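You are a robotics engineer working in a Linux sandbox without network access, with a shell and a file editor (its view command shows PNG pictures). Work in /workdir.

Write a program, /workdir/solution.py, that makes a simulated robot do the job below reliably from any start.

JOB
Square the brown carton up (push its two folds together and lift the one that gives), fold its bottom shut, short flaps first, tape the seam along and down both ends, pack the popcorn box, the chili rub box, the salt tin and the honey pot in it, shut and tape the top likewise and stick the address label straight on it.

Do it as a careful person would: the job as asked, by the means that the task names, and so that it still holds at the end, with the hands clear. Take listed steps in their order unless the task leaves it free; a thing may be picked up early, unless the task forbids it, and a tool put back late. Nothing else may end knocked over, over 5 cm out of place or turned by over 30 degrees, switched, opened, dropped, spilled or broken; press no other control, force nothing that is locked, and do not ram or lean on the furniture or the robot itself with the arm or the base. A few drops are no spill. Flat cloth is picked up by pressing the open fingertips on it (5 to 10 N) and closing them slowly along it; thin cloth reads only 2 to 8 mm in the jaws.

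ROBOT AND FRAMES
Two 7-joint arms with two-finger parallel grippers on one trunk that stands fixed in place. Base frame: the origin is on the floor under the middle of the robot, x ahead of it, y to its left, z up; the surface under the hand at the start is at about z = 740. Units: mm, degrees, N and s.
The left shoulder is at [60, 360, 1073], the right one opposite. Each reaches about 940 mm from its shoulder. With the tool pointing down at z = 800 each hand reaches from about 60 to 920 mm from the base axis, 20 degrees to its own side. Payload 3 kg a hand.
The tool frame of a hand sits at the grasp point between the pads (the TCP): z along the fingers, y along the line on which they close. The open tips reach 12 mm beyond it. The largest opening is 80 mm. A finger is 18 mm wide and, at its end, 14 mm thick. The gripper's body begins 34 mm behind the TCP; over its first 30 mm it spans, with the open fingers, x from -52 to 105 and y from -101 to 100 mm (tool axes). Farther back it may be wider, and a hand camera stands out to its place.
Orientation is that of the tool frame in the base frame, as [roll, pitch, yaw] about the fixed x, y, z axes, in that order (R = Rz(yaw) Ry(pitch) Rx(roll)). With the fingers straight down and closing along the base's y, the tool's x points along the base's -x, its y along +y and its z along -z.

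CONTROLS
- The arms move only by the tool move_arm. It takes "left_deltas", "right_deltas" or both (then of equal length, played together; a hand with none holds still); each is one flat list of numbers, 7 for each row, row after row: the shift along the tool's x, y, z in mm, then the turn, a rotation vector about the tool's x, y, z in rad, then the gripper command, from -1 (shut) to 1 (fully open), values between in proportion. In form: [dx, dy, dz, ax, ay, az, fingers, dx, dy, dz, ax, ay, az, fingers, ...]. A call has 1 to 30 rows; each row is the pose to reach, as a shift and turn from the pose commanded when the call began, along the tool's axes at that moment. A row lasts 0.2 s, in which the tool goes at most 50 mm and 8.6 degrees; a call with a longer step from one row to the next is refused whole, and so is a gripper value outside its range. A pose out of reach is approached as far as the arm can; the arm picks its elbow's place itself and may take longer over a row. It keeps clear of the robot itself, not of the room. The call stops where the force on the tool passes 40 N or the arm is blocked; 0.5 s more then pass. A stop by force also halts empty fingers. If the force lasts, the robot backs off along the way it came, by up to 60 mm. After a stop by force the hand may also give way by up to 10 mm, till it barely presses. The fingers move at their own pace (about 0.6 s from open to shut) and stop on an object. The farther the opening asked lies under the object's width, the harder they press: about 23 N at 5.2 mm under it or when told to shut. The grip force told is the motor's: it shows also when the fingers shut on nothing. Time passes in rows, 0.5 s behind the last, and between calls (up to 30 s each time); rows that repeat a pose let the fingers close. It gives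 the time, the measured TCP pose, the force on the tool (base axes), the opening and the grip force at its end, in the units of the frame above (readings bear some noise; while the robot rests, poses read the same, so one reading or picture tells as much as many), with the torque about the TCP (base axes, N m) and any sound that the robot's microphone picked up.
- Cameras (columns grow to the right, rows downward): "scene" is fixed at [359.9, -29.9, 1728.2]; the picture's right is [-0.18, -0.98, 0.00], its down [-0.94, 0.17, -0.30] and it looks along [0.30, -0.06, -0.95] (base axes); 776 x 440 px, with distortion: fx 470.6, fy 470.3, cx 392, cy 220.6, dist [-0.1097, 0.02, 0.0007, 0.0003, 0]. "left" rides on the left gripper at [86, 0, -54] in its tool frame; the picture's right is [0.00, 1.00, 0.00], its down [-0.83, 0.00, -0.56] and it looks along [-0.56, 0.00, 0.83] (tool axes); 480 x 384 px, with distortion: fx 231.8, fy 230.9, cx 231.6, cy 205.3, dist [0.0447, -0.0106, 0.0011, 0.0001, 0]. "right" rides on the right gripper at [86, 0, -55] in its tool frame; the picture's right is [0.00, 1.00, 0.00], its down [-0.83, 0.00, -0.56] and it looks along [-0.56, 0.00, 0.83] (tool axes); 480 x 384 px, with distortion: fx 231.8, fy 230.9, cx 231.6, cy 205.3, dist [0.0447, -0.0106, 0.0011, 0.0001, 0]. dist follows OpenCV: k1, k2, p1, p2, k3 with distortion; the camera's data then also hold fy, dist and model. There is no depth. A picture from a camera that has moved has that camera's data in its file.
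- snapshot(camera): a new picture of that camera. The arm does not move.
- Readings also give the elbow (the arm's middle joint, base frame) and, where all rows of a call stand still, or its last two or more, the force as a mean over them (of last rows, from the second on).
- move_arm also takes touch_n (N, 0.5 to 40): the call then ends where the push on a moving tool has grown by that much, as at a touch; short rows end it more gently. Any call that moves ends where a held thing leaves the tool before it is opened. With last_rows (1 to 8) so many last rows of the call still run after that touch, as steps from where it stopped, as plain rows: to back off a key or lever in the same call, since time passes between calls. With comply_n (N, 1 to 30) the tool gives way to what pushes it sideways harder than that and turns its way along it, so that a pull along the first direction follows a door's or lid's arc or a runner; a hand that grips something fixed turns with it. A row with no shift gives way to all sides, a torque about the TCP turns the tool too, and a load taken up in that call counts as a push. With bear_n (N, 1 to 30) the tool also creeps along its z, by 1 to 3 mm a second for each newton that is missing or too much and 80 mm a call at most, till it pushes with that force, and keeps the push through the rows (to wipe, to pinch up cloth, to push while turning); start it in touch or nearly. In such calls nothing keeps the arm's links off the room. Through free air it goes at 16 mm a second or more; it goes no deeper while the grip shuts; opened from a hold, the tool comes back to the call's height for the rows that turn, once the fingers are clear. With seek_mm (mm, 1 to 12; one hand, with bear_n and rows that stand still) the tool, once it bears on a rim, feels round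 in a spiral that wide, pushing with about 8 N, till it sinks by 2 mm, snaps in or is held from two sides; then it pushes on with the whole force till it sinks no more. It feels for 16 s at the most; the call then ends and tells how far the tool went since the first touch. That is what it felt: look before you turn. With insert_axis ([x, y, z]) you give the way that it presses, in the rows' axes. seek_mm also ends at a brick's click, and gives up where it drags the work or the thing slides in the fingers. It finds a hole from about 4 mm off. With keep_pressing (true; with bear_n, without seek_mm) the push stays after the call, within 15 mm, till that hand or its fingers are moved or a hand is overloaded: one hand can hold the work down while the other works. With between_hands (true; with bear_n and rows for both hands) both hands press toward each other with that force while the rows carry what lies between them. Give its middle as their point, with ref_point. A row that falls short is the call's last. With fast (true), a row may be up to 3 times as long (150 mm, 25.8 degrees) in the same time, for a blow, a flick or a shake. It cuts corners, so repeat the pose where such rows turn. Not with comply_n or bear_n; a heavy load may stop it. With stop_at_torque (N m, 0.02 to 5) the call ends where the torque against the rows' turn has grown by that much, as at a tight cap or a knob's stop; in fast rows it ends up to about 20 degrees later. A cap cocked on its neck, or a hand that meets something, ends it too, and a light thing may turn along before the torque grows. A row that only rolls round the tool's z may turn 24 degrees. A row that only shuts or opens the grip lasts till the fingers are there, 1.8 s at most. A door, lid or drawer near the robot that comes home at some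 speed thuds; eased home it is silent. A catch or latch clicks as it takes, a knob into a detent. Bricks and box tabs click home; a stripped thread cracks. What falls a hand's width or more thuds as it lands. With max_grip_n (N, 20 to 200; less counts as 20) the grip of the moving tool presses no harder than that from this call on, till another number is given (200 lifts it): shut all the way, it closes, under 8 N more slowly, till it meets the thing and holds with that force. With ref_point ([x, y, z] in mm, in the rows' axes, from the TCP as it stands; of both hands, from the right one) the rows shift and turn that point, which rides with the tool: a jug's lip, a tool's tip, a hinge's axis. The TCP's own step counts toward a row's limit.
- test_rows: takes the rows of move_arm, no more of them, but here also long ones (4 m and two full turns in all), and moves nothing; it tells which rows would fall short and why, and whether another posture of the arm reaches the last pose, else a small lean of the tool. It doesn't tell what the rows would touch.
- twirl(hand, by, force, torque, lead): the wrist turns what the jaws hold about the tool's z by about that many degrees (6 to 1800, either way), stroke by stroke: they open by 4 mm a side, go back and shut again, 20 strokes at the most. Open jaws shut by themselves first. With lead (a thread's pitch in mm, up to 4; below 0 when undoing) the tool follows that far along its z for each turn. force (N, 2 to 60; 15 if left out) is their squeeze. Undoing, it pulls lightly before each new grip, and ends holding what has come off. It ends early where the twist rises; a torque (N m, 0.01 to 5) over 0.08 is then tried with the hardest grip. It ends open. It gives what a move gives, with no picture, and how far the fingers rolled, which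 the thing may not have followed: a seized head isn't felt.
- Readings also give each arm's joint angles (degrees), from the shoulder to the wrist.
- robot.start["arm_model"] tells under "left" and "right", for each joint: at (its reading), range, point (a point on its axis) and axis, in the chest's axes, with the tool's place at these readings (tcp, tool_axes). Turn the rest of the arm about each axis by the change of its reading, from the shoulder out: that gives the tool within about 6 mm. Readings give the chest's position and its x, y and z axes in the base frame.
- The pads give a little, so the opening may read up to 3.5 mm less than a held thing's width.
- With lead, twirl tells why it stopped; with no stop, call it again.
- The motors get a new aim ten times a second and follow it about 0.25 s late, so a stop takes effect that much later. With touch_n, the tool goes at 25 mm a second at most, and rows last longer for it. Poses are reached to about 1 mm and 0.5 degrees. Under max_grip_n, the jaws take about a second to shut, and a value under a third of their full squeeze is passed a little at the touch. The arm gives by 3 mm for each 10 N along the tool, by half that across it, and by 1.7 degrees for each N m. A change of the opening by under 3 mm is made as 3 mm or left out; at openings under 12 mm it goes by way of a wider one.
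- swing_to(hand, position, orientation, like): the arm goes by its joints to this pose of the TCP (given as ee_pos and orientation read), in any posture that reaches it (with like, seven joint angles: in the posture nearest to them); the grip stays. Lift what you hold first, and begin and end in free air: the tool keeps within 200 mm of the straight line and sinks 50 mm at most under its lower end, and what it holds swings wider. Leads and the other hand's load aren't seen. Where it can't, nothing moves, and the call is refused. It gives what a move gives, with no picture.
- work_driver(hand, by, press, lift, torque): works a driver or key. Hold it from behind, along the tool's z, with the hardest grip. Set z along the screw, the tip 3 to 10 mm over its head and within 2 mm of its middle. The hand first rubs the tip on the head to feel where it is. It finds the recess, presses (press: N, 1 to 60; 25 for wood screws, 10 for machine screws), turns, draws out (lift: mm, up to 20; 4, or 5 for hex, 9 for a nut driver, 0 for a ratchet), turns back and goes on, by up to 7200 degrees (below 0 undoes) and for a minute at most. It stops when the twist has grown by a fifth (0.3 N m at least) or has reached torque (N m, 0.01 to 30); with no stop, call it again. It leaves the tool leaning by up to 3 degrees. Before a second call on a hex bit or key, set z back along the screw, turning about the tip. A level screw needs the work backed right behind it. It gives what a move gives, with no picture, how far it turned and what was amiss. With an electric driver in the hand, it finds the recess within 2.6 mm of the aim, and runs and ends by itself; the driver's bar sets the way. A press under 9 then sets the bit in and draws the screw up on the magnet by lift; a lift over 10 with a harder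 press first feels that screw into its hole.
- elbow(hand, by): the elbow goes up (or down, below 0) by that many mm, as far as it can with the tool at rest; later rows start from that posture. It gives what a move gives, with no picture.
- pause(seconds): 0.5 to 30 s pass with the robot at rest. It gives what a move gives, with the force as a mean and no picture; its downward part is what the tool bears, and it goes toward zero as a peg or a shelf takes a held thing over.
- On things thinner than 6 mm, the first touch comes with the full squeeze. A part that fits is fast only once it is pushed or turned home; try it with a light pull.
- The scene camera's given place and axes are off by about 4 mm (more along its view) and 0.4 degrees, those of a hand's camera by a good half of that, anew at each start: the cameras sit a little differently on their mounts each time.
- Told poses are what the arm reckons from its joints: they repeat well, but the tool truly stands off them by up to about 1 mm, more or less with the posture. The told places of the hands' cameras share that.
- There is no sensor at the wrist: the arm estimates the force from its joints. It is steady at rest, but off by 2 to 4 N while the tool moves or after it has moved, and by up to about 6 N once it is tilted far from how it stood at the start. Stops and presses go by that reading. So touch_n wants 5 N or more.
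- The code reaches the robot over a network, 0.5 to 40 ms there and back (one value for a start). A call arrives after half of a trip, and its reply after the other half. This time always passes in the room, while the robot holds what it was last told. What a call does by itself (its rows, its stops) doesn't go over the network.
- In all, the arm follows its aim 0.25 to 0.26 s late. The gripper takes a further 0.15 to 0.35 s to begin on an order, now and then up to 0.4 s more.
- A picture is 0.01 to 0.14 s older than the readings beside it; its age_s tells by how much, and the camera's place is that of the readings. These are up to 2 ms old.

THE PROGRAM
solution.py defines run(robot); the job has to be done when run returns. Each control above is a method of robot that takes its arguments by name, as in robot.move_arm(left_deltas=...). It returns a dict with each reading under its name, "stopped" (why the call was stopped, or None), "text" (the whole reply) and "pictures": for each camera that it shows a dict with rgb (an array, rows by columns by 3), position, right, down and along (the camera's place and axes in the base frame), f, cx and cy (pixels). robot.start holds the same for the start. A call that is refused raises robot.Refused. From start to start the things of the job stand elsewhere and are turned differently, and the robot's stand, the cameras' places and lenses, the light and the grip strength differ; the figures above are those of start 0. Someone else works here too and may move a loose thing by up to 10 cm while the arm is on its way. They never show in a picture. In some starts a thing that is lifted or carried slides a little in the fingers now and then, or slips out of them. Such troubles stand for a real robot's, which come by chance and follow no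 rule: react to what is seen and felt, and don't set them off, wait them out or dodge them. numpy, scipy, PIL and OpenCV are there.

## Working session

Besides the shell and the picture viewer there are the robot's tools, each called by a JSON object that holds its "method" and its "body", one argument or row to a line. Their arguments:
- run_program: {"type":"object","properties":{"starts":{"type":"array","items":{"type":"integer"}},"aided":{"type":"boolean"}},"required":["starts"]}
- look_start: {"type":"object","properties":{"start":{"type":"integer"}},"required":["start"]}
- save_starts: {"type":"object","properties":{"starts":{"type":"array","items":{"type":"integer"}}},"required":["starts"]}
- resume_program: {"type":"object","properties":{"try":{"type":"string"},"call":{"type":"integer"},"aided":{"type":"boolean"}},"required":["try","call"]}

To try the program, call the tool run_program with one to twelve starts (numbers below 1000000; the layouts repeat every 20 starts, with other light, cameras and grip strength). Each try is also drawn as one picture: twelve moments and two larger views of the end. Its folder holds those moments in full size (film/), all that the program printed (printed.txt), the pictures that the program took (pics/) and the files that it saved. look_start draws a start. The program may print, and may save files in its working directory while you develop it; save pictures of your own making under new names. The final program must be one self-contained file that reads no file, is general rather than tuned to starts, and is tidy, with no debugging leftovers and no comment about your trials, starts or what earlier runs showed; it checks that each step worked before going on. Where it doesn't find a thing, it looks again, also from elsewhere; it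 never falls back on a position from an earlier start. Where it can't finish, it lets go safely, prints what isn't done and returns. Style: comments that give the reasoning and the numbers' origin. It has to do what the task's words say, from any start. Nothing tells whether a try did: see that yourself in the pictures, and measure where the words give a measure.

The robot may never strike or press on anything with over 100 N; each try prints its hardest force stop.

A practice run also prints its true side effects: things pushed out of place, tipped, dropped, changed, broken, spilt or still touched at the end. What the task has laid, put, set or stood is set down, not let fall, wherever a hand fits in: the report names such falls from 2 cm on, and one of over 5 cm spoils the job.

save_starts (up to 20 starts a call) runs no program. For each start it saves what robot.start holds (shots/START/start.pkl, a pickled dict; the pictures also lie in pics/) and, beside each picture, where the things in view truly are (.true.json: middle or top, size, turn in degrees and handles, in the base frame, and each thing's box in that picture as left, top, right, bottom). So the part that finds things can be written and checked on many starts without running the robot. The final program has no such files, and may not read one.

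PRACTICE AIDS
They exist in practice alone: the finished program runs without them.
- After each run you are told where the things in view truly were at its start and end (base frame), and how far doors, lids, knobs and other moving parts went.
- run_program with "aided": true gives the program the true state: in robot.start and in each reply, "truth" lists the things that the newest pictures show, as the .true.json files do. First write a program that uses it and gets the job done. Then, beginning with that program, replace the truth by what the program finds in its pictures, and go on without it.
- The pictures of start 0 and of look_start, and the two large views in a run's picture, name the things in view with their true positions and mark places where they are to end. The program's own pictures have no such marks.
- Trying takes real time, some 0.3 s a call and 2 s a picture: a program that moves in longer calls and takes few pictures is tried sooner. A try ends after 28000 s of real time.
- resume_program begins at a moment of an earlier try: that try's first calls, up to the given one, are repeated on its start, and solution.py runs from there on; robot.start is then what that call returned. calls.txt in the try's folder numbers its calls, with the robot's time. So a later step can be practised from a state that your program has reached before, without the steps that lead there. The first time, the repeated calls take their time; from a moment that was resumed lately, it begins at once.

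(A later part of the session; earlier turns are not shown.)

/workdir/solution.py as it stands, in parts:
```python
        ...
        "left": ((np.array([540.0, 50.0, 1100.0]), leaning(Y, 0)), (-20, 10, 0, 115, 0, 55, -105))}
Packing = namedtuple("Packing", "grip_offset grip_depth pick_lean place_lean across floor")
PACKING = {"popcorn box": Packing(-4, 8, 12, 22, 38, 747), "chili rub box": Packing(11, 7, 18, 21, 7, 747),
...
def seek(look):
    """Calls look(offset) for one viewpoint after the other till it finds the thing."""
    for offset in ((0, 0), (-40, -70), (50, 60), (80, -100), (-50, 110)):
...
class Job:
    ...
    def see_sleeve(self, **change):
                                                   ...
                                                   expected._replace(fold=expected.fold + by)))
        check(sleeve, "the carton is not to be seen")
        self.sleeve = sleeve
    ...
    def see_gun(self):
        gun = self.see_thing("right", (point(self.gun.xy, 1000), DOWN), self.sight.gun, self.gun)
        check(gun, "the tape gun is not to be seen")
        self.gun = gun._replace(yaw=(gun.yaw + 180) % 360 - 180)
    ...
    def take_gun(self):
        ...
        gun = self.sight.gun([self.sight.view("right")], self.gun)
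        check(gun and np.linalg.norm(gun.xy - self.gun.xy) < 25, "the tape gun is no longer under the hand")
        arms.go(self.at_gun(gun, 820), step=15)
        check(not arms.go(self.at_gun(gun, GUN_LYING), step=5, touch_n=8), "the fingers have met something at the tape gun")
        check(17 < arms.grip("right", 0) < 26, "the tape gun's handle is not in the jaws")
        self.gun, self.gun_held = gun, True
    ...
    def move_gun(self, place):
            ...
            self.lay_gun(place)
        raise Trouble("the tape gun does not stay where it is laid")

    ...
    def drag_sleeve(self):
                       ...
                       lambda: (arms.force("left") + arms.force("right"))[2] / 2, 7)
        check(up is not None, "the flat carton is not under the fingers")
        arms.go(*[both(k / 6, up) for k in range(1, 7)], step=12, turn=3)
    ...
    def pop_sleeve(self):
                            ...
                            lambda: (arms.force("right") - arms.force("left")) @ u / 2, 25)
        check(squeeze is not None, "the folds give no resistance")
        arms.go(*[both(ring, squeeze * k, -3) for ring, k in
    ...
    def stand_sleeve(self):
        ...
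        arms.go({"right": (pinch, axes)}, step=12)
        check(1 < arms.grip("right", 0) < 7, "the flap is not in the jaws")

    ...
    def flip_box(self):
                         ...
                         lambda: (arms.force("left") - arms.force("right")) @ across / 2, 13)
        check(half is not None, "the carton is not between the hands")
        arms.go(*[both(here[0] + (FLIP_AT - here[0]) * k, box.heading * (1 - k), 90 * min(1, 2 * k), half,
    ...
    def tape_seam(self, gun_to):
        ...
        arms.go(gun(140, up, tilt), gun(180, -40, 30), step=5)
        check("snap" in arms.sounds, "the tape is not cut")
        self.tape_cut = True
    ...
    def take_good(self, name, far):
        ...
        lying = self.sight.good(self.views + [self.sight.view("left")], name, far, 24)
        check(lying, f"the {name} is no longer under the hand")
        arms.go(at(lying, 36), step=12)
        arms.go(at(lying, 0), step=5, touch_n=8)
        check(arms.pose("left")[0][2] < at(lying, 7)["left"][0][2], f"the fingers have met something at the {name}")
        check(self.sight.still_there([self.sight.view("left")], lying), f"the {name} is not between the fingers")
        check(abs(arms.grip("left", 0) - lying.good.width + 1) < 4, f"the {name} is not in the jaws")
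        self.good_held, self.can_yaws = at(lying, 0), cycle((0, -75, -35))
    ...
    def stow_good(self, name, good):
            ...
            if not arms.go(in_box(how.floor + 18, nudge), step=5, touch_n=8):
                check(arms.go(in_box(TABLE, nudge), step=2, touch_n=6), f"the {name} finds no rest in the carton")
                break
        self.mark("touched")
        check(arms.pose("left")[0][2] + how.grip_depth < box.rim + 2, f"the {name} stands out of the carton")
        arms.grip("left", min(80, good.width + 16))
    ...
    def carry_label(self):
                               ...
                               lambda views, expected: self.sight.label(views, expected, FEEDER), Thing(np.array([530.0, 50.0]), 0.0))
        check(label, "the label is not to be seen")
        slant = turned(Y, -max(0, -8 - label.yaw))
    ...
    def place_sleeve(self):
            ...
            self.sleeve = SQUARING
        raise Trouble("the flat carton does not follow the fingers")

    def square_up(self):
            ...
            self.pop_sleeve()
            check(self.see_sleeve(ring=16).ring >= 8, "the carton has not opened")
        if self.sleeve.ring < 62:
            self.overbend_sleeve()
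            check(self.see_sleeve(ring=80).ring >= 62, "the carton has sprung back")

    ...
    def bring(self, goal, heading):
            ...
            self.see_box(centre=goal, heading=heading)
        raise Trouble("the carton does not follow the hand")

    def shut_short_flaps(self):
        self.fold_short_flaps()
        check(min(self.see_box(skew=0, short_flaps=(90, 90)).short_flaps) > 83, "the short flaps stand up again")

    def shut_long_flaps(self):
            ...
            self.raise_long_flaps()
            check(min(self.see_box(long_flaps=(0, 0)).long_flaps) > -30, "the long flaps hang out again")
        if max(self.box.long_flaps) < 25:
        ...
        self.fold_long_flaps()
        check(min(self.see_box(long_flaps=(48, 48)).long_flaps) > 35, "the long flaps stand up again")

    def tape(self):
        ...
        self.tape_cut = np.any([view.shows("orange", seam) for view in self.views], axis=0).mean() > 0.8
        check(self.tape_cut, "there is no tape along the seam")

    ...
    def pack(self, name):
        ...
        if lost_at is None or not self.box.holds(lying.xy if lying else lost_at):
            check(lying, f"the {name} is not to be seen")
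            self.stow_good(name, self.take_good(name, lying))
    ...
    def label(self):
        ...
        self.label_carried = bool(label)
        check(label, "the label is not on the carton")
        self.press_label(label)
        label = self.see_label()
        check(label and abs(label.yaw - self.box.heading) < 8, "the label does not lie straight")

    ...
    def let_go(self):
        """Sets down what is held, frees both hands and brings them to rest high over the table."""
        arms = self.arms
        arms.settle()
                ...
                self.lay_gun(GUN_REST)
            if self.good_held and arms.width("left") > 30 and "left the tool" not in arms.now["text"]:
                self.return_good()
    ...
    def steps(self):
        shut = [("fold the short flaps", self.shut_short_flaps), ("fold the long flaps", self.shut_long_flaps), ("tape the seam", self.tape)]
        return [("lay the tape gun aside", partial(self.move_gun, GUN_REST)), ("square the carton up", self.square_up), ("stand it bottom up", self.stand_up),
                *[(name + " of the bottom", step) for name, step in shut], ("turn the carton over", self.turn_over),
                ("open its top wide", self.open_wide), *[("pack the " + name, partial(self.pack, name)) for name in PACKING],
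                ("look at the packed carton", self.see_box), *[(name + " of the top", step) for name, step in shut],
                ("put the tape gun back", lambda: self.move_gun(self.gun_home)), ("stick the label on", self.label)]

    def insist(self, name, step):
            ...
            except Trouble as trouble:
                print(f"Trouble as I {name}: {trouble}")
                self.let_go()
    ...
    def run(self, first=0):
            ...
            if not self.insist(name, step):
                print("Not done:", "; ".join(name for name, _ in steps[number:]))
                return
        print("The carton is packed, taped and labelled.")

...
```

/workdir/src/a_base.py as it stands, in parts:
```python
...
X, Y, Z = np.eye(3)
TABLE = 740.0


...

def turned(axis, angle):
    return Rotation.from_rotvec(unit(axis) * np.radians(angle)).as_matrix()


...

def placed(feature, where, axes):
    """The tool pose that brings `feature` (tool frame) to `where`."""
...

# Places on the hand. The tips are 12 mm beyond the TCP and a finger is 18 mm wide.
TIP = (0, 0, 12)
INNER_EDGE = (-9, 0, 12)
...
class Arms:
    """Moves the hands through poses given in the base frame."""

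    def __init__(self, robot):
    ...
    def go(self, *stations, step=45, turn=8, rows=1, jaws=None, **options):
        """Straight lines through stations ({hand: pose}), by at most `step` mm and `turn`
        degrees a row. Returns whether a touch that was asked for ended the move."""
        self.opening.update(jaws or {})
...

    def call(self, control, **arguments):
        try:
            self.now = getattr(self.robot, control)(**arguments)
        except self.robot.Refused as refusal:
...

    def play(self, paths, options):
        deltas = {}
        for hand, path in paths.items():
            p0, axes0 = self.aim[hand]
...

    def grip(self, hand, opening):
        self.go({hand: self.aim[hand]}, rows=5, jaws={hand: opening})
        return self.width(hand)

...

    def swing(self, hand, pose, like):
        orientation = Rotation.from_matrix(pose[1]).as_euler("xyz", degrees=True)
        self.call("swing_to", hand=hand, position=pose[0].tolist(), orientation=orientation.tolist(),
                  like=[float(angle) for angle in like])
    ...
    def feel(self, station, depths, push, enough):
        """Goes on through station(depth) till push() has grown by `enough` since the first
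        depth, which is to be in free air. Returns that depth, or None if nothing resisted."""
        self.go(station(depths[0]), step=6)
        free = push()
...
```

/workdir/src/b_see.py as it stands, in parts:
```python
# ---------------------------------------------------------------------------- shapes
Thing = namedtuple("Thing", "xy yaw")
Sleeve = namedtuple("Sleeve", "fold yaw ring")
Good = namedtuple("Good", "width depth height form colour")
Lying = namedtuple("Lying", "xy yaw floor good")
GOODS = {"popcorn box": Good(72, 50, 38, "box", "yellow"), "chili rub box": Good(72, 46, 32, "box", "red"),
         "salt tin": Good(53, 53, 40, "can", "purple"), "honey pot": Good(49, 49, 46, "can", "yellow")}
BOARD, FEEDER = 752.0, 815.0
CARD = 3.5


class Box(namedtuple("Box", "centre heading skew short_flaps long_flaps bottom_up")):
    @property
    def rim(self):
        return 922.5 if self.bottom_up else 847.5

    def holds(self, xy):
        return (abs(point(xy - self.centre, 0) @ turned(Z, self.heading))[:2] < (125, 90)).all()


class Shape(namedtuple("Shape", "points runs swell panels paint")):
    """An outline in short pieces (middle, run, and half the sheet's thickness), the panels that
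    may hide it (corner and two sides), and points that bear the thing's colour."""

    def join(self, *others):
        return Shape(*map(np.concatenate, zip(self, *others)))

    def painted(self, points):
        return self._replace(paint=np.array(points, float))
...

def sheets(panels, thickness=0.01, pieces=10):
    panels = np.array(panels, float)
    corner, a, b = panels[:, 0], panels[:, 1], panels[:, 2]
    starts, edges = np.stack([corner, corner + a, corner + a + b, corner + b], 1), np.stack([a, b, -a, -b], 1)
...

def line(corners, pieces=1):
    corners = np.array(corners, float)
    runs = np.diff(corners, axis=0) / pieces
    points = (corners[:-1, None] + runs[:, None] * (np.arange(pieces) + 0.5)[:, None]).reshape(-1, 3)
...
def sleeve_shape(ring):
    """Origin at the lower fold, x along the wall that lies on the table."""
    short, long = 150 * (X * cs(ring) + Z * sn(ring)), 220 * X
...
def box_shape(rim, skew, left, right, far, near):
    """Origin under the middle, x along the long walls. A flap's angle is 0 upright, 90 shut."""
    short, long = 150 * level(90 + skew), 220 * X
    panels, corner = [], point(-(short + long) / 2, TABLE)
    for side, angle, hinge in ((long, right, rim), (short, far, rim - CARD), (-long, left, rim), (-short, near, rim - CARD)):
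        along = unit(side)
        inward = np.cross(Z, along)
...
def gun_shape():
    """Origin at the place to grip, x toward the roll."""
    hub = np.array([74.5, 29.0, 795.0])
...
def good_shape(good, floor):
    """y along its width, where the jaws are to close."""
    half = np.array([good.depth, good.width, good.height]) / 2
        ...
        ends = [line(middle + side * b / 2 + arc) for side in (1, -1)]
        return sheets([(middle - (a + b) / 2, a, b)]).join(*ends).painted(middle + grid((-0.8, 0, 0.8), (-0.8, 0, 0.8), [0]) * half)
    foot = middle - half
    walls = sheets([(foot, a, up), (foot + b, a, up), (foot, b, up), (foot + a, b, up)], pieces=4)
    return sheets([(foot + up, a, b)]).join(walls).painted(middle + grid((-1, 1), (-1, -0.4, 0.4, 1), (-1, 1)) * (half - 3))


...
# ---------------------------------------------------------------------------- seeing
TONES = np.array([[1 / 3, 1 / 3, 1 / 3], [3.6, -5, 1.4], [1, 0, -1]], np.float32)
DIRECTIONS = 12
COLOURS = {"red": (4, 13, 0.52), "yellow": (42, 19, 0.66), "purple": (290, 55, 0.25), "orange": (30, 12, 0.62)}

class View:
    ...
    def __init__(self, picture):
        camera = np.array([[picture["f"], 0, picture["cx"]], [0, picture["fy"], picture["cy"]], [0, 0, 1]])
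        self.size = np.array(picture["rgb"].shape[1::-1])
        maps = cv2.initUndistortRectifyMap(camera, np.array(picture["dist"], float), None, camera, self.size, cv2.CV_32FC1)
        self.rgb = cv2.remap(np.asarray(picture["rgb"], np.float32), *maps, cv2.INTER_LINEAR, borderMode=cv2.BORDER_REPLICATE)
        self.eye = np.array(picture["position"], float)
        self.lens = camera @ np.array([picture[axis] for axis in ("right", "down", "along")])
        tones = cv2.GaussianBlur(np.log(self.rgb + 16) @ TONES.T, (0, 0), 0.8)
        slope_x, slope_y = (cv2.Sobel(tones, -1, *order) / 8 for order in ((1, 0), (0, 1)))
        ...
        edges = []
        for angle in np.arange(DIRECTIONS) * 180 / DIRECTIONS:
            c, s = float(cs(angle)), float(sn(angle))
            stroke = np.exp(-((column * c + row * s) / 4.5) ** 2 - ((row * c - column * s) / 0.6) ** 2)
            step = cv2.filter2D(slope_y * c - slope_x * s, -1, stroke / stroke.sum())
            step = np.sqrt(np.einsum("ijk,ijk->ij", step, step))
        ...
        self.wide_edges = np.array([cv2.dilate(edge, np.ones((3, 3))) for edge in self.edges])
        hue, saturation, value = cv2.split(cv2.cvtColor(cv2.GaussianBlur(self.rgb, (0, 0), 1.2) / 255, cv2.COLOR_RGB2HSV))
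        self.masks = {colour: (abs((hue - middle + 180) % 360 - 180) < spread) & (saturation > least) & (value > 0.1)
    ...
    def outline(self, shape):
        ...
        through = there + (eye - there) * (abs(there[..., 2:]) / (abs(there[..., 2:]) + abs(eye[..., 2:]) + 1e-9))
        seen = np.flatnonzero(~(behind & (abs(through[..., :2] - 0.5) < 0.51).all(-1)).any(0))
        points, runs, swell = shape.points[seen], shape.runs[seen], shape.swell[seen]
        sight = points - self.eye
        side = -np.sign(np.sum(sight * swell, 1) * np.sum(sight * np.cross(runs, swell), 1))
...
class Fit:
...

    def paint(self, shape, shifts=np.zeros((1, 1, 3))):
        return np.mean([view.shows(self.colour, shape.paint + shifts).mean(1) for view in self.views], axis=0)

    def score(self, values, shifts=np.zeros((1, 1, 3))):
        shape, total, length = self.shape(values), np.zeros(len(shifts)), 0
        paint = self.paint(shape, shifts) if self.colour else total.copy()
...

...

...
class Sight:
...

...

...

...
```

```bash
cd /workdir && rm -rf src_v3 && cp -r src src_v3 && python - <<'E'
s=open('src/a_base.py').read()
def rep(a,b):
    global s
    assert s.count(a)==1,(s.count(a),a)
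    s=s.replace(a,b)
s='''"""Sets up the brown carton, packs it, tapes it shut and labels it.

The way through the job follows from how the things behave:
- The flat carton opens only when its folds are pushed together while one of them is lifted.
- Creases spring back by 50 to 60 degrees, but creep when they are held. So walls and short flaps
  are bent well past their place and held there, and one hand holds the long flaps down while the
  other one tapes.
- The carton is light and slides easily. It is worked on from two sides at once, and it is moved
  to wherever both arms reach for the next step.

Everything is found by laying a model of its edges on the hand cameras' pictures. The sizes in the
models are measured on the things themselves. Each step checks its result by sight, feel or sound;
after a failure the hands let go, look again and repeat the step. Units: mm, degrees, N and s.
"""
'''+s
rep('''TABLE = 740.0
''','''TABLE = 740.0  # the surface under the hands, from the job's description
''')
rep('''def turned(axis, angle):
''','''def turned(axis, angle):
    """The matrix of a turn about this axis."""
''')
rep('''def placed(feature, where, axes):''','''def reaching(heading, lean):
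    """Fingers down and, by `lean`, toward the heading; the camera on that side."""
    return leaning(level(heading), -lean)


def placed(feature, where, axes):''')
rep('''# Places on the hand. The tips are 12 mm beyond the TCP and a finger is 18 mm wide.
''','''# Places on the hand. The tips are 12 mm beyond the TCP and a finger is 18 mm wide; the outer edge
# is the one on the camera's side.
''')
rep('''    """Moves the hands through poses given in the base frame."""
''','''    """Moves the hands through poses (position, axes) in the base frame. `aim` is the commanded
    pose, from which the rows of a call count; a hand that presses on something stands off it."""
''')
rep('''        """Straight lines through stations ({hand: pose}), by at most `step` mm and `turn`
        degrees a row. Returns whether a touch that was asked for ended the move."""''',
'''        """Straight lines through stations ({hand: pose}), by at most `step` mm and `turn` degrees
        a row (the robot allows 50 and 8.6) and in at least `rows` rows to each. Returns whether a
        touch that was asked for ended the move."""''')
rep('''    def call(self, control, **arguments):
''','''    def call(self, control, **arguments):
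        """Keeps the readings of the reply, and the words for what the microphone picked up."""
''')
rep('''    def play(self, paths, options):
''','''    def play(self, paths, options):
        """One call of move_arm. Any stop but a touch that was asked for is Trouble."""
''')
rep('''    def grip(self, hand, opening):
''','''    def grip(self, hand, opening):
        """Returns the width that the jaws come to. Five rows cover their delay and their travel."""
''')
rep('''    def swing(self, hand, pose, like):
''','''    def swing(self, hand, pose, like):
        """Goes to the pose by the joints, ending in the posture nearest to `like`."""
''')
rep('''        depth, which is to be in free air. Returns that depth, or None if nothing resisted."""''',
'''        depth, which is to be in free air. Returns that depth, or None if nothing resisted.
        Unlike a stop by touch_n, this leaves the push on, also that of the other hand."""''')
open('src/a_base.py','w').write(s)

s=open('src/b_see.py').read()
rep('''Thing = namedtuple("Thing", "xy yaw")
Sleeve = namedtuple("Sleeve", "fold yaw ring")
Good = namedtuple("Good", "width depth height form colour")
Lying = namedtuple("Lying", "xy yaw floor good")
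''','''Thing = namedtuple("Thing", "xy yaw")
# The carton while it lies on a long wall: the middle of the left fold, the heading from there to
# the right fold, and the angle by which the ring of walls has opened (2 when flat, 90 when square).
Sleeve = namedtuple("Sleeve", "fold yaw ring")
Good = namedtuple("Good", "width depth height form colour")
Lying = namedtuple("Lying", "xy yaw floor good")
''')
rep('''BOARD, FEEDER = 752.0, 815.0
CARD = 3.5
''','''BOARD, FEEDER = TABLE + 12, TABLE + 75  # the tops of the goods' board and of the label's feeder
CARD = 3.5  # the card's thickness; the walls are 220 and 150 long and 106 high, the flaps 76 wide
''')
rep('''bottom_up")):
    @property
    def rim(self):
        return 922.5 if self.bottom_up else 847.5

    def holds(self, xy):
        return (abs(point(xy - self.centre, 0) @ turned(Z, self.heading))[:2] < (125, 90)).all()
''','''bottom_up")):
    """The standing carton, heading along its seam. The angles of its upper flaps, (far, near) and
    (left, right), are 0 upright, 90 shut and below 0 when they hang out."""

    @property
    def rim(self):
        """The height of the long flaps' creases. Bottom up, the carton stands on its top flaps."""
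        return TABLE + 106 + (76.5 if self.bottom_up else 1.5)

    def is_at(self, centre, heading):
        return np.linalg.norm(self.centre - centre) < 12 and abs(self.heading - heading) < 4

    def gap(self, xy, overhang=0):
        """How far xy lies outside the walls, or outside long flaps that hang out by `overhang`."""
        local = point(xy - self.centre, 0) @ turned(Z, self.heading)
        return np.linalg.norm(np.maximum(abs(local[:2]) - (110, 75 + overhang), 0))
''')
rep('''    """An outline in short pieces (middle, run, and half the sheet's thickness), the panels that
    may hide it (corner and two sides), and points that bear the thing's colour."""''',
'''    """An outline in short pieces (middle, run, and half the sheet's thickness along its normal),
    the panels that may hide it (corner and two sides), and points that bear the thing's colour."""''')
rep('''def sheets(panels, thickness=0.01, pieces=10):
''','''def sheets(panels, thickness=0.01, pieces=10):
    """Flat panels, each with its four edges."""
''')
rep('''def line(corners, pieces=1):
''','''def line(corners, pieces=1):
    """An edge through the corners that hides nothing."""
''')
rep('''    """Origin at the lower fold, x along the wall that lies on the table."""''',
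'''    """Origin at the left fold, x along the wall that lies on the table. The flaps stand straight
    out; the short ones are hinged a card's thickness nearer, and 2 mm slots part them all."""''')
rep('''    """Origin under the middle, x along the long walls. A flap's angle is 0 upright, 90 shut."""''',
'''    """Origin under the middle, x along the long walls; `skew` is how far it is out of square."""''')
rep('''    """Origin at the place to grip, x toward the roll."""''',
'''    """The tape gun lying on its side: the red handle's top, the red hub and the roll round it.
    Origin at the place to grip, which is as near to the roll as the fingers fit; x toward the head."""''')
rep('''    """y along its width, where the jaws are to close."""''',
'''    """y along its width, where the jaws are to close. A "roll" is a can on its side."""''')
rep('''TONES = np.array([[1 / 3, 1 / 3, 1 / 3], [3.6, -5, 1.4], [1, 0, -1]], np.float32)
DIRECTIONS = 12
COLOURS =''','''# Card and table may be equally bright, so edges are sought in brightness and in two colour contrasts.
# Taken from logarithms, none of them changes with exposure or colour cast. The second one is blind
# to the wood's grain and sensitive to the step from wood to card.
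TONES = np.array([[1 / 3, 1 / 3, 1 / 3], [3.6, -5, 1.4], [1, 0, -1]], np.float32)
DIRECTIONS = 12
# Hue, its spread and the least saturation of the gun and the chili rub, the popcorn and the honey,
# the salt tin, and the tape.
COLOURS =''')
rep('''        for angle in np.arange(DIRECTIONS) * 180 / DIRECTIONS:
''','''        for angle in np.arange(DIRECTIONS) * 180 / DIRECTIONS:
            # Averaging along the edge quiets grain and print. Steps saturate from 6 % a pixel on, so
            # that a faint edge of card counts beside a bold one, and only what stands out is kept.
''')
rep('''        seen = np.flatnonzero(~(behind & (abs(through[..., :2] - 0.5) < 0.51).all(-1)).any(0))
''','''        seen = np.flatnonzero(~(behind & (abs(through[..., :2] - 0.5) < 0.51).all(-1)).any(0))
        # Of the two faces of a thick sheet, the one that bounds it in the picture gives the edge.
''')
rep('''    def paint(self, shape, shifts=np.zeros((1, 1, 3))):
''','''    def paint(self, shape, shifts=np.zeros((1, 1, 3))):
        """For each shift, the share of the painted points that show the colour."""
''')
rep('''    def score(self, values, shifts=np.zeros((1, 1, 3))):
''','''    def score(self, values, shifts=np.zeros((1, 1, 3))):
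        """For each shift, the outline's length weighted by how clear its edges are. Pieces on no
        edge (under 0.07) count against it. A panel seen edge on counts less, as all its edges
        fall on the one line of its crease."""
''')
rep('''    def place(self, values, reach, step, turn, turn_step):
''','''    def place(self, values, reach, step, turn, turn_step):
        """The best place and yaw (the third value) on a grid round the given ones."""
''')
rep('''        """Gauss-Newton steps toward the nearest clear edges. Returns the values and the share of
        the outline that lies on one."""''','''        """Gauss-Newton steps toward the nearest clear edges within so many pixels. Returns the
        values and the support: the share of the outline that lies on an edge."""''')
rep('''    def view(self, hand):
''','''    def view(self, hand):
        """A camera sits a few mm off its told place. The first picture with open jaws shows by how
        much, as the pads' place on the hand is known."""
''')
rep('''        """The better of a search near the guess and one far round it; the angles are tried in turn."""''',
'''        """The better of a search near the guess and one 120 mm round it, as far as someone may
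        have moved it. The angles are tried one after the other. Many edges are faint, but the
        right place has over two thirds of them and a wrong one under a half."""''')
rep('''        values, self.support = max(fits, key=lambda each: fit.score(each[0])[0])
        return values if self.support > 0.55 else None''','''        values, support = max(fits, key=lambda each: fit.score(each[0])[0])
        return values if support > 0.55 else None''')
rep('''        values, self.support = fit.refine(fit.place(values, 4, 1, min(turn, 4), 1), (3, 2, 2))
        self.paint = fit.paint(fit.shape(values))[0]
        return Thing(values[:2], values[2] if turn else expected.yaw), 0.7 * self.support + 0.3 * self.paint''',
'''        values, support = fit.refine(fit.place(values, 4, 1, min(turn, 4), 1), (3, 2, 2))
        merit = 0.7 * support + 0.3 * fit.paint(fit.shape(values))[0]
        return Thing(values[:2], values[2] if turn else expected.yaw), merit''')
rep('''    def gun(self, views, expected):
''','''    def gun(self, views, expected):
        """Near where it is expected, or else, as after a fall, farther off and turned any way."""
''')
rep('''        """By how many degrees the gun's head has sunk about the line on which the jaws close."""''',
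'''        """By how many degrees the held gun's head has sunk about the line on which the jaws close.
        The camera looks down on the handle's tail, whose sides it sees as those of a rounded bar."""''')
rep('''        self.merit, best = max(found, key=lambda each: each[0])
        return best if self.merit > 0.72 else None''','''        merit, best = max(found, key=lambda each: each[0])
        return best if merit > 0.72 else None''')
rep('''    def still_there(self, views, expected):
''','''    def still_there(self, views, expected):
        """The fingers hide some of it, so it only has to fit there about as well as anywhere near."""
''')
open('src/b_see.py','w').write(s)
E
awk 'length>120' src/a_base.py src/b_see.py | cut -c1-60; grep -n "hue\|TONES" t_col.py t_hsv.py | head
```

```text
    for side, angle, hinge in ((long, right, rim), (short, f
        return sheets([(middle - (a + b) / 2, a, b)]).join(*
    return sheets([(foot + up, a, b)]).join(walls).painted(m
        maps = cv2.initUndistortRectifyMap(camera, np.array(
        self.rgb = cv2.remap(np.asarray(picture["rgb"], np.f
        hue, saturation, value = cv2.split(cv2.cvtColor(cv2.
                slopes = np.array([2 * np.sum((view.pixels(e
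            edges = (view.pixels(grid(np.linspace(45, 90 - 2
            thing, merit = self.thing(views, good_shape(good
```

```bash
cd /workdir && python - <<'E'
s=open('src/b_see.py').read()
def rep(a,b):
    global s
    assert s.count(a)==1,(s.count(a),a)
    s=s.replace(a,b)
rep('''# Card and table may be equally bright, so edges are sought in brightness and in two colour contrasts.
# Taken from logarithms, none of them changes with exposure or colour cast. The second one is blind
# to the wood's grain and sensitive to the step from wood to card.
''','''# Card and table may be equally bright, so edges are sought in brightness and in two colour contrasts:
# a fine one that parts one brown from another, and red against blue. They are mixed from logarithms,
# whose steps do not depend on exposure or colour cast.
''')
rep('''have moved it. The angles are tried one after the other. Many edges are faint, but the
        right place has over two thirds of them and a wrong one under a half."""''','''have moved it. The angles are tried one after the other. Many of the carton's edges are
        too faint to see, so a good half of them will do."""''')
rep('''    for side, angle, hinge in ((long, right, rim), (short, far, rim - CARD), (-long, left, rim), (-short, near, rim - CARD)):
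''','''    for side, angle, hinge in zip((long, short, -long, -short), (right, far, left, near), (rim, rim - CARD) * 2):
''')
rep('''        return sheets([(middle - (a + b) / 2, a, b)]).join(*ends).painted(middle + grid((-0.8, 0, 0.8), (-0.8, 0, 0.8), [0]) * half)
''','''        paint = middle + grid((-0.8, 0, 0.8), (-0.8, 0, 0.8), [0]) * half
        return sheets([(middle - (a + b) / 2, a, b)]).join(*ends).painted(paint)
''')
rep('''    return sheets([(foot + up, a, b)]).join(walls).painted(middle + grid((-1, 1), (-1, -0.4, 0.4, 1), (-1, 1)) * (half - 3))
''','''    paint = middle + grid((-1, 1), (-1, -0.4, 0.4, 1), (-1, 1)) * (half - 3)  # the print is in the middle
    return sheets([(foot + up, a, b)]).join(walls).painted(paint)
''')
rep('''        self.size = np.array(picture["rgb"].shape[1::-1])
        maps = cv2.initUndistortRectifyMap(camera, np.array(picture["dist"], float), None, camera, self.size, cv2.CV_32FC1)
        self.rgb = cv2.remap(np.asarray(picture["rgb"], np.float32), *maps, cv2.INTER_LINEAR, borderMode=cv2.BORDER_REPLICATE)
''','''        rgb, distortion = np.asarray(picture["rgb"], np.float32), np.array(picture["dist"], float)
        self.size = np.array(rgb.shape[1::-1])
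        maps = cv2.initUndistortRectifyMap(camera, distortion, None, camera, self.size, cv2.CV_32FC1)
        rgb = cv2.remap(rgb, *maps, cv2.INTER_LINEAR, borderMode=cv2.BORDER_REPLICATE)
''')
rep("np.log(self.rgb + 16)","np.log(rgb + 16)")
rep("cv2.GaussianBlur(self.rgb, (0, 0), 1.2) / 255","cv2.GaussianBlur(rgb, (0, 0), 1.2) / 255")
rep('''                slopes = np.array([2 * np.sum((view.pixels(each.points[seen] + swell) - pixels) * across, 1) for each in nudged])
''','''                moves = np.array([view.pixels(each.points[seen] + swell) - pixels for each in nudged])
                slopes = 2 * np.sum(moves * across, 2)
''')
rep('''            edges = (view.pixels(grid(np.linspace(45, 90 - 2.2 * sag, 30), [shift + y], [0]) @ axes.T) for y in (half, -half))
''','''            tail = np.linspace(45, 90 - 2.2 * sag, 30)
            edges = (view.pixels(grid(tail, [shift + y], [0]) @ axes.T) for y in (half, -half))
''')
rep('''            thing, merit = self.thing(views, good_shape(good, floor), good.colour, expected, reach, 0 if good.form == "can" else 90)
''','''            turn = 0 if good.form == "can" else 90
            thing, merit = self.thing(views, good_shape(good, floor), good.colour, expected, reach, turn)
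''')
open('src/b_see.py','w').write(s)
E
cat > src/c_job.py <<'E'


# ---------------------------------------------------------------------------- places
# The table's near edge is at x = 480 and the leaflet's stand at x = 870; the label's feeder and the
# goods stand left of y = -30. With its fingers down a hand reaches about 800 mm from its shoulder.
LEFT_SHOULDER = np.array([60.0, 360.0])
SQUARING = Sleeve(np.array([560.0, -203.0]), -60.0, 2.0)  # each hand reaches its fold, and the ring has room
# Standing, the carton is as near to the left arm as the table's edge and the feeder allow.
STAND_AT, PACK_AT, TAPE_AT = np.array([595.0, -215.0]), np.array([600.0, -240.0]), np.array([602.0, -215.0])
FOLD_HEADING = 55.0  # each arm reaches one short flap, and the left one reaches inside
TAPE_HEADING = 10.0  # the right arm reaches the far end with the gun
FLIP_AT = np.array([620.0, -340.0])  # hands that lie level beside the carton clear the feeder
CLEAR_OF_GOODS = np.array([600.0, -420.0])
GUN_REST = Thing(np.array([585.0, -712.0]), 0.0)  # right of all that the carton and the hands sweep
GUN_HIGH = {"right": (np.array([520.0, -560.0, 1100.0]), DOWN)}
GUN_LYING, GUN_CARRIED = TABLE + 29, TABLE + 75  # heights of the handle's middle; the roll is 58 thick
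ROLLER = (-180.5, -32.5, 0)  # the axis of the gun's roller (radius 12) in the frame of the hand that holds it
RIGHT_ASIDE = {"right": (np.array([600.0, -560.0, 1050.0]), leaning(-Y, 0))}
REST = {"right": (RIGHT_ASIDE["right"], (-21, 6, 0, 114, 0, 60, -110)),
        "left": ((np.array([540.0, 50.0, 1100.0]), leaning(Y, 0)), (-20, 10, 0, 115, 0, 55, -105))}
# The hand with its camera is 202 by 161 and only just fits the carton, with its jaws along the seam.
# So the goods go in one row across the middle: the boxes side by side, the cans on top of them.
# grip_offset (toward the camera) and grip_depth place the TCP on the good. The leans are what the
# arm needs to reach; `across` is the TCP's place right of the seam, `floor` what the good rests on.
Packing = namedtuple("Packing", "grip_offset grip_depth pick_lean place_lean across floor")
PACKING = {"popcorn box": Packing(-4, 8, 12, 22, 38, TABLE + 7), "chili rub box": Packing(11, 7, 18, 21, 7, TABLE + 7),
           "salt tin": Packing(0, 12, 15, 20, 42, TABLE + 45), "honey pot": Packing(0, 12, 12, 12, -8, TABLE + 39)}


class Seam:
    """Poses for taping. `along` runs from the far end (-110) to the near one (110), the way that the
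    gun goes, and `up` from the top of the shut flaps."""

    def __init__(self, box):
        self.top, self.run, self.left = point(box.centre, box.rim + 2), -level(box.heading), level(box.heading + 90)
        self.roller, self.sag = np.array(ROLLER, float), 0

    def hold_both(self, along, up):
        """One finger of the open left hand on each flap, the wrist leaning away from the gun."""
        axes = frame(-Z * cs(20) - self.run * sn(20), self.run)
        return {"left": placed(OUTER_EDGE, self.top + self.run * along + Z * up, axes)}

    def hold_side(self, up, outward=0):
        """Both fingers on the left flap near its crease, beside the gun's way."""
        where = self.top + self.left * (60 + outward) + self.run * outward + Z * up
        return {"left": placed(OUTER_EDGE, where, leaning(self.left, 30))}

    def gun(self, along, up, tilt, aside=0):
        """The roller's axis there, the handle leaning by `tilt` from upright the way it goes."""
        axes = frame(self.left, Z * cs(tilt) + self.run * sn(tilt))
        where, axes = placed(self.roller, self.top + self.run * along - self.left * aside + Z * up, axes)
        return {"right": (where, axes @ turned(Y, -self.sag))}


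def seek(look):
    """Calls look(offset) for one viewpoint after the other till it finds the thing."""
    for offset in ((0, 0), (-40, -70), (50, 60), (80, -100), (-50, 110)):
        found = look(np.array(offset, float))
        if found:
            return found
    return None


# ---------------------------------------------------------------------------- the job
class Job:
    def __init__(self, robot):
        self.arms = Arms(robot)
        self.sight = Sight(robot, self.arms)
        # Where to look first: the carton lies ahead of the robot and the gun on its right.
        self.sleeve = Sleeve(np.array([660.0, -90.0]), -97.0, 2.0)
        self.gun = Thing(np.array([620.0, -570.0]), 0.0)
        self.box = self.gun_home = self.views = None
        self.gun_held = self.taped = self.label_carried = False
        self.good_held = self.good_lost_at = None
        self.missed_grips = 0

    # ------------------------------------------------------------------ looking
    def watch(self, target):
        """Views from both hands, one on each side of the target, which between them see all four
        walls. It also turns both elbows outward, so that the arms keep clear of each other."""
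        to_shoulder = point(LEFT_SHOULDER, target[2]) - target - 135 * Y
        target = target + unit(to_shoulder) * max(0, np.linalg.norm(to_shoulder) - 775)
        with suppress(OutOfReach):
            self.arms.go({hand: (target + 135 * side + 290 * Z, leaning(side, 12)) for hand, side in sides(Y)},
                         jaws={"left": 80, "right": 80})
        for hand, wanted in (("left", 42), ("right", -40)):
            joints = self.arms.joints(hand)
            if abs(joints[0] - wanted) > 15:  # joints 1 and 3, turned against each other, move only the elbow
                like = joints + (wanted - joints[0]) * np.array([1, 0, -1, 0, 0, 0, 0])
                self.arms.swing(hand, self.arms.aim[hand], like)
        self.views = [self.sight.view(hand) for hand in HANDS]
        return self.views

    def see_sleeve(self, **change):
        expected = self.sleeve._replace(**change)
        middle = Z * (TABLE + 75 * sn(expected.ring)) + level(expected.yaw) * (110 + 75 * cs(expected.ring))
        sleeve = seek(lambda by: self.sight.sleeve(self.watch(point(expected.fold + by, 0) + middle),
                                                   expected._replace(fold=expected.fold + by)))
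        check(sleeve, "the carton is not to be seen")
        self.sleeve = sleeve
        return sleeve

    def see_box(self, **change):
        expected = self.box._replace(**change)
        box = seek(lambda by: self.sight.box(self.watch(point(expected.centre + by, expected.rim + 10)),
                                             expected._replace(centre=expected.centre + by)))
        check(box, "the carton is not to be seen")
        self.box = box
        return box

    def see_thing(self, hand, viewpoint, find, expected):
        def look(by):
            with suppress(OutOfReach):
                self.arms.go({hand: (viewpoint[0] + point(by, 0), viewpoint[1])}, jaws={hand: 80})
            self.views = [self.sight.view(hand)]
            return find(self.views, expected._replace(xy=expected.xy + by))

        return seek(look)

    # ------------------------------------------------------------------ the tape gun
    @staticmethod
    def at_gun(place, z):
        return {"right": (point(place.xy, z), leaning(-level(place.yaw), 0))}

    def see_gun(self):
        gun = self.see_thing("right", (point(self.gun.xy, 1000), DOWN), self.sight.gun, self.gun)
        check(gun, "the tape gun is not to be seen")
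        self.gun = gun._replace(yaw=(gun.yaw + 180) % 360 - 180)
        return self.gun

    def take_gun(self):
        """Looks once more from close by, and takes it by its handle, which is 22 thick."""
        arms = self.arms
        arms.go(self.at_gun(self.gun, 1000), self.at_gun(self.gun, 870), jaws={"right": 60})
        gun = self.sight.gun([self.sight.view("right")], self.gun)
        check(gun and np.linalg.norm(gun.xy - self.gun.xy) < 25, "the tape gun is no longer under the hand")
        arms.go(self.at_gun(gun, 820), step=15)
        check(not arms.go(self.at_gun(gun, GUN_LYING), step=5, touch_n=8), "the fingers have met something at the gun")
        check(17 < arms.grip("right", 0) < 26, "the tape gun's handle is not in the jaws")
        self.gun, self.gun_held = gun, True
        arms.go(self.at_gun(gun, GUN_CARRIED), step=20)

    def lay_gun(self, place):
        arms = self.arms
        height = min(1000, arms.aim["right"][0][2])
        arms.go(self.at_gun(place, height), self.at_gun(place, GUN_LYING + 16), step=25)
        arms.go(self.at_gun(place, GUN_LYING), step=5)
        arms.grip("right", 60)
        self.gun, self.gun_held = place, False
        arms.shift(right=140 * Z)

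    def move_gun(self, place):
        """Sees to it that the gun lies there. Where it is first seen is its home."""
        for _ in range(3):
            gun = self.see_gun()
            self.gun_home = self.gun_home or gun
            if np.linalg.norm(gun.xy - place.xy) < 15 and abs(gun.yaw - place.yaw) < 8:
                return
            self.take_gun()
            self.arms.go(self.at_gun(place._replace(yaw=gun.yaw), GUN_CARRIED), step=25)
            self.lay_gun(place)
        raise Trouble("the tape gun does not stay where it is laid")

    # ------------------------------------------------------------------ squaring up
    def drag_sleeve(self):
        """Slides the flat carton, 370 long and 7 to 12 high, under the tips of both hands. They
        hold card much better than the table does, so 7 N on each is enough."""
        arms, sleeve = self.arms, self.sleeve
        middle = point(sleeve.fold, TABLE) + 180 * level(sleeve.yaw)
        goal = point(SQUARING.fold, TABLE) + 180 * level(SQUARING.yaw)

        def both(k, up):
            u = level(sleeve.yaw + (SQUARING.yaw - sleeve.yaw) * k)
            centre, near = middle + (goal - middle) * k + Z * up, np.cross(u, Z)
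            return {"left": placed(INNER_EDGE, centre - 110 * u + 35 * near + 9.5 * Z, reaching(-45, 12)),
                    "right": placed(OUTER_EDGE, centre + 150 * u + 12.5 * Z, leaning(level(-110), 5))}

        arms.go(both(0, 60), jaws={"left": 0, "right": 0})
        up = arms.feel(lambda up: both(0, up), (10, -1, -2.5, -4, -5.5, -7),
                       lambda: (arms.force("left") + arms.force("right"))[2] / 2, 7)
        check(up is not None, "the flat carton is not under the fingers")
        arms.go(*[both(k / 6, up) for k in range(1, 7)], step=12, turn=3)
        arms.go(both(1, 120))

    def pop_sleeve(self):
        """Pushes the folds together with the upright sides of the fingers. At 25 N the right fold
        sticks to them and can be lifted on its arc, while the squeeze is eased."""
        arms, sleeve = self.arms, self.sleeve
        u, fold = level(sleeve.yaw), point(sleeve.fold, TABLE)

        def both(ring, squeeze, up=0, up_left=0):
            far = fold + u * (221 + 150 * cs(ring) - squeeze) + Z * (2 + 150 * (sn(ring) - sn(2)) + up)
            return {"left": placed(INNER_EDGE, fold + u * (squeeze - 1) + Z * (1.5 + up_left), leaning(-u, 0)),
                    "right": placed(OUTER_EDGE, far, leaning(-u, 0))}

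        arms.go(both(2, -15, 120, 120), jaws={"left": 50, "right": 50})
        arms.go(both(2, -15), step=20)
        squeeze = arms.feel(lambda s: both(2, s), (-6, *range(4, 28, 2)),
                            lambda: (arms.force("right") - arms.force("left")) @ u / 2, 25)
        check(squeeze is not None, "the folds give no resistance")
        arms.go(*[both(ring, squeeze * k, -3) for ring, k in
                  ((5, 1), (10, 0.93), (20, 0.6), (30, 0.33), (40, 0.2), (47, 0.13))], rows=3)
        arms.go(both(30, 0), both(15, -4), both(10, -20), both(10, -20, 100, 100), rows=2)

    def overbend_sleeve(self):
        """The left fingers stop the left fold while the right fold, cradled between the open right
        fingers, is led on to 130 degrees (the ring ends at 135). From there it springs back to about 80."""
        arms, sleeve = self.arms, self.sleeve
        u, fold = level(sleeve.yaw), point(sleeve.fold, TABLE)

        def stop(ring, inward, up=0):
            inward += min(0, 70 * cs(ring) / sn(ring) - 26.5)  # the hand's body gives way to the rising wall
            return {"left": placed(INNER_EDGE, fold + u * (inward - 1) + Z * (6.2 + up), leaning(-u, 15))}

        def cradle(ring, outward, up=0):
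            axes = frame(-u * sn(12) - Z * cs(12), np.cross(u, Z))
            drop = 80 * sn(12)  # the outer finger hangs so far below the one that lies on the upper wall
            along = 221 + 150 * cs(ring) + outward + np.clip(-drop * cs(ring) / sn(ring), 0, 10)
            return {"right": placed((0, -40, 12), fold + u * along + Z * (7 + 150 * sn(ring) - drop + up), axes)}

        first = max(12, sleeve.ring - 3)
        arms.go({**stop(first, -12, 100), **cradle(first, 15, 100)}, jaws={"left": 50, "right": 80})
        arms.go({**stop(first, -12, 1), **cradle(first, 15)}, step=15)
        arms.go({**stop(first, 2), **cradle(first, -2, 1)}, step=3)
        arms.go(*[{**stop(ring, 2), **cradle(ring, -2, 1)} for ring in np.linspace(first, 92, 22)])
        # Past upright, the right hand presses the carton on the table, and the left one makes room.
        arms.go(cradle(92, -2, -8), step=2)
        arms.go(stop(92, -10, 15), step=8)
        arms.go(stop(92, -20, 80), stop(92, -60, 140), stop(92, -200, 250))
        arms.go(*[cradle(ring, -2, -8) for ring in np.linspace(92, 130, 14)])
        arms.wait(4)
        arms.go(*[cradle(ring, 0, up) for ring, up in ((125, -6), (115, -6), (105, -4), (95, 0), (85, 6), (75, 15))],
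                rows=2)
        arms.go(cradle(75, 30, 100))

    def stand_sleeve(self):
        """The bottom faces the robot. Takes its right short flap, tips the carton up over the edges
        of its top flaps and tows it round. Squeezing it instead would shear the loose ring."""
        arms, sleeve = self.arms, self.sleeve
        u, away = level(sleeve.yaw), level(sleeve.yaw + 90)
        wall = u * cs(sleeve.ring) + Z * sn(sleeve.ring)
        centre = point(sleeve.fold, TABLE + 2) + 110 * u + 75 * wall
        pinch = centre + 110 * u - 109 * away  # 17 in from the flap's edge
        axes = frame(away * sn(65) - wall * cs(65), -away - wall)  # so the hand clears the table before and after
        arms.go({"left": (np.array([520.0, 100.0, 1120.0]), leaning(Y, 0)),
                 "right": (pinch - 70 * axes[:, 2] + 200 * Z, axes)}, jaws={"right": 40})
        arms.go({"right": (pinch - 70 * axes[:, 2] + 40 * Z, axes)}, {"right": (pinch - 45 * axes[:, 2], axes)})
        arms.go({"right": (pinch, axes)}, step=12)
        check(1 < arms.grip("right", 0) < 7, "the flap is not in the jaws")

        def tipping(tilt, xy):
            turn = turned(-u, tilt)
            height = (75 * sn(sleeve.ring) + 3) * cs(tilt) + 129 * sn(tilt) + 1  # the lowest edge skims the table
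            return {"right": (point(xy, TABLE + height) + turn @ (pinch - centre), turn @ axes)}

        upright = np.array([620.0, -280.0])
        arms.go(*[tipping(90 * k, centre[:2] + (upright - centre[:2]) * k) for k in np.linspace(0, 1, 16)[1:]])
        start, upright_axes = arms.aim["right"]
        yaw = FOLD_HEADING - 180 - sleeve.yaw

        def towed(k):  # standing free, the ring settles at about 78 degrees
            at = point(upright + (STAND_AT - upright) * k, start[2]) + 111.5 * level(sleeve.yaw + yaw * k)
            return {"right": (at, turned(Z, (yaw + 78 - sleeve.ring) * k) @ upright_axes)}

        arms.go(*[towed(k) for k in np.linspace(0, 1, 13)[1:]])
        self.box = Box(STAND_AT, FOLD_HEADING, -12.0, (0, 0), (0, 0), True)
        arms.grip("right", 40)
        arms.shift(right=-60 * arms.aim["right"][1][:, 2] + 40 * Z)

    # ------------------------------------------------------------------ flaps
    def fold_short_flaps(self):
        """One finger of each hand leads its flap down into the carton, to 150 degrees. Held there
        for 12 s the flaps stay level, and between the long walls they keep the carton square."""
        arms, box = self.arms, self.box
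        centre, across = point(box.centre, box.rim - 4), level(box.heading + 90)

        def both(inward, up, lean):
            station = {}
            for hand, end in sides(level(box.heading)):
                axes = frame(-end * sn(lean) - Z * cs(lean), across)
                finger = (0, -40 * np.sign(axes[:, 1] @ end), 12)
                station[hand] = placed(finger, centre + end * (109 - inward) + Z * up, axes)
            return station

        arms.go(both(-30, 130, 20), jaws={"left": 80, "right": 80})
        arms.go(both(-30, 40, 20), step=20)
        arms.go(*[both(*at) for at in ((5, 38, 20), (25, 28, 20), (32, 12, 18), (32, 0, 15), (26, -26, 8), (17, -36, 6))],
                rows=3)
        arms.wait(12)
        arms.go(both(26, -26, 8), both(32, 0, 15), both(32, 45, 20), both(10, 130, 20), rows=2)

    def push_long_flaps(self, angle, lean, outward=0, up=0):
        """The fingers' sides on the flaps' free edges, at this angle or, if more, at a flap's own."""
        box, station = self.box, {}
        for (hand, side), flap in zip(sides(level(box.heading + 90)), box.long_flaps):
            at = max(angle, min(flap, 0))
            edge = point(box.centre, box.rim) + side * (78.5 - 76 * sn(at) + outward) + Z * (76 * cs(at) + up)
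            station[hand] = placed((-9, 0, -6), edge, leaning(side, lean))
        return station

    def press_long_flaps(self, inward, up):
        """The fingertips so far from the creases. Leaning by 40 degrees, the hands clear each other."""
        box = self.box
        return {hand: placed(INNER_EDGE, point(box.centre, box.rim + up) + side * (77 - inward), leaning(side, 40))
                for hand, side in sides(level(box.heading + 90))}

    def raise_long_flaps(self):
        """Brings flaps that hang out to 35 degrees past upright, from where they spring upright."""
        arms, push, press = self.arms, self.push_long_flaps, self.press_long_flaps
        arms.go(push(-90, 20, 18, 80), jaws={"left": 80, "right": 80})
        arms.go(push(-90, 20, 18), step=15)
        arms.go(push(-70, 20), push(-55, 22), push(-40, 26), push(-20, 32), press(10, 55), press(32, 45), rows=3)
        arms.wait(3)
        arms.go(press(-30, 60), press(-50, 130), rows=2)

    def fold_long_flaps(self):
        """The short flaps keep these from being overbent. Held shut for 8 s they stay over half
        shut, which lets one hand press both of them down from above."""
        arms, push, press = self.arms, self.push_long_flaps, self.press_long_flaps
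        arms.go(push(-90, 32, 20, 70), jaws={"left": 80, "right": 80})
        arms.go(push(-90, 32, 20), step=15)
        arms.go(*[press(*at) for at in ((10, 55), (28, 47), (42, 35), (50, 24), (52, 17), (52, 9))], rows=3)
        arms.wait(8)
        arms.go(press(30, 40), press(-30, 60), press(-40, 130), rows=2)

    def splay_long_flaps(self):
        """Holds the long flaps out at their end stop of 120 degrees, so that they stay at about 70
        and leave room for the wrist that packs."""
        arms, box = self.arms, self.box
        centre = point(box.centre, box.rim)

        def both(angle, up=0):
            station = {}
            for hand, side in sides(level(box.heading + 90)):
                axes = leaning(side, 20)
                inner = -side * cs(angle) + Z * sn(angle)
                on_flap = centre + 77 * side + 55 * (side * sn(angle) + Z * cs(angle))
                station[hand] = placed(TIP, on_flap + inner * (1.5 + 9 * abs(inner @ axes[:, 0])) + Z * up, axes)
            return station

        arms.go(both(0, 90), jaws={"left": 80, "right": 80})
        arms.go(both(-22, 50), both(-22), rows=4)
        arms.go(*[both(angle) for angle in (*range(0, 124, 15), 124)], rows=2)
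        arms.wait(8)
        arms.go(both(110), both(90), both(60, 10), both(60, 110), rows=2)

    # ------------------------------------------------------------------ moving the carton
    def flip_box(self):
        """Squeezes the carton between the fingertips with 13 N and rolls it over with both wrists.
        The tips hold only within 15 degrees of square on the wall, hence leans of 75 to 105."""
        arms, box = self.arms, self.box

        def both(xy, heading, up, half, lean, roll=0):
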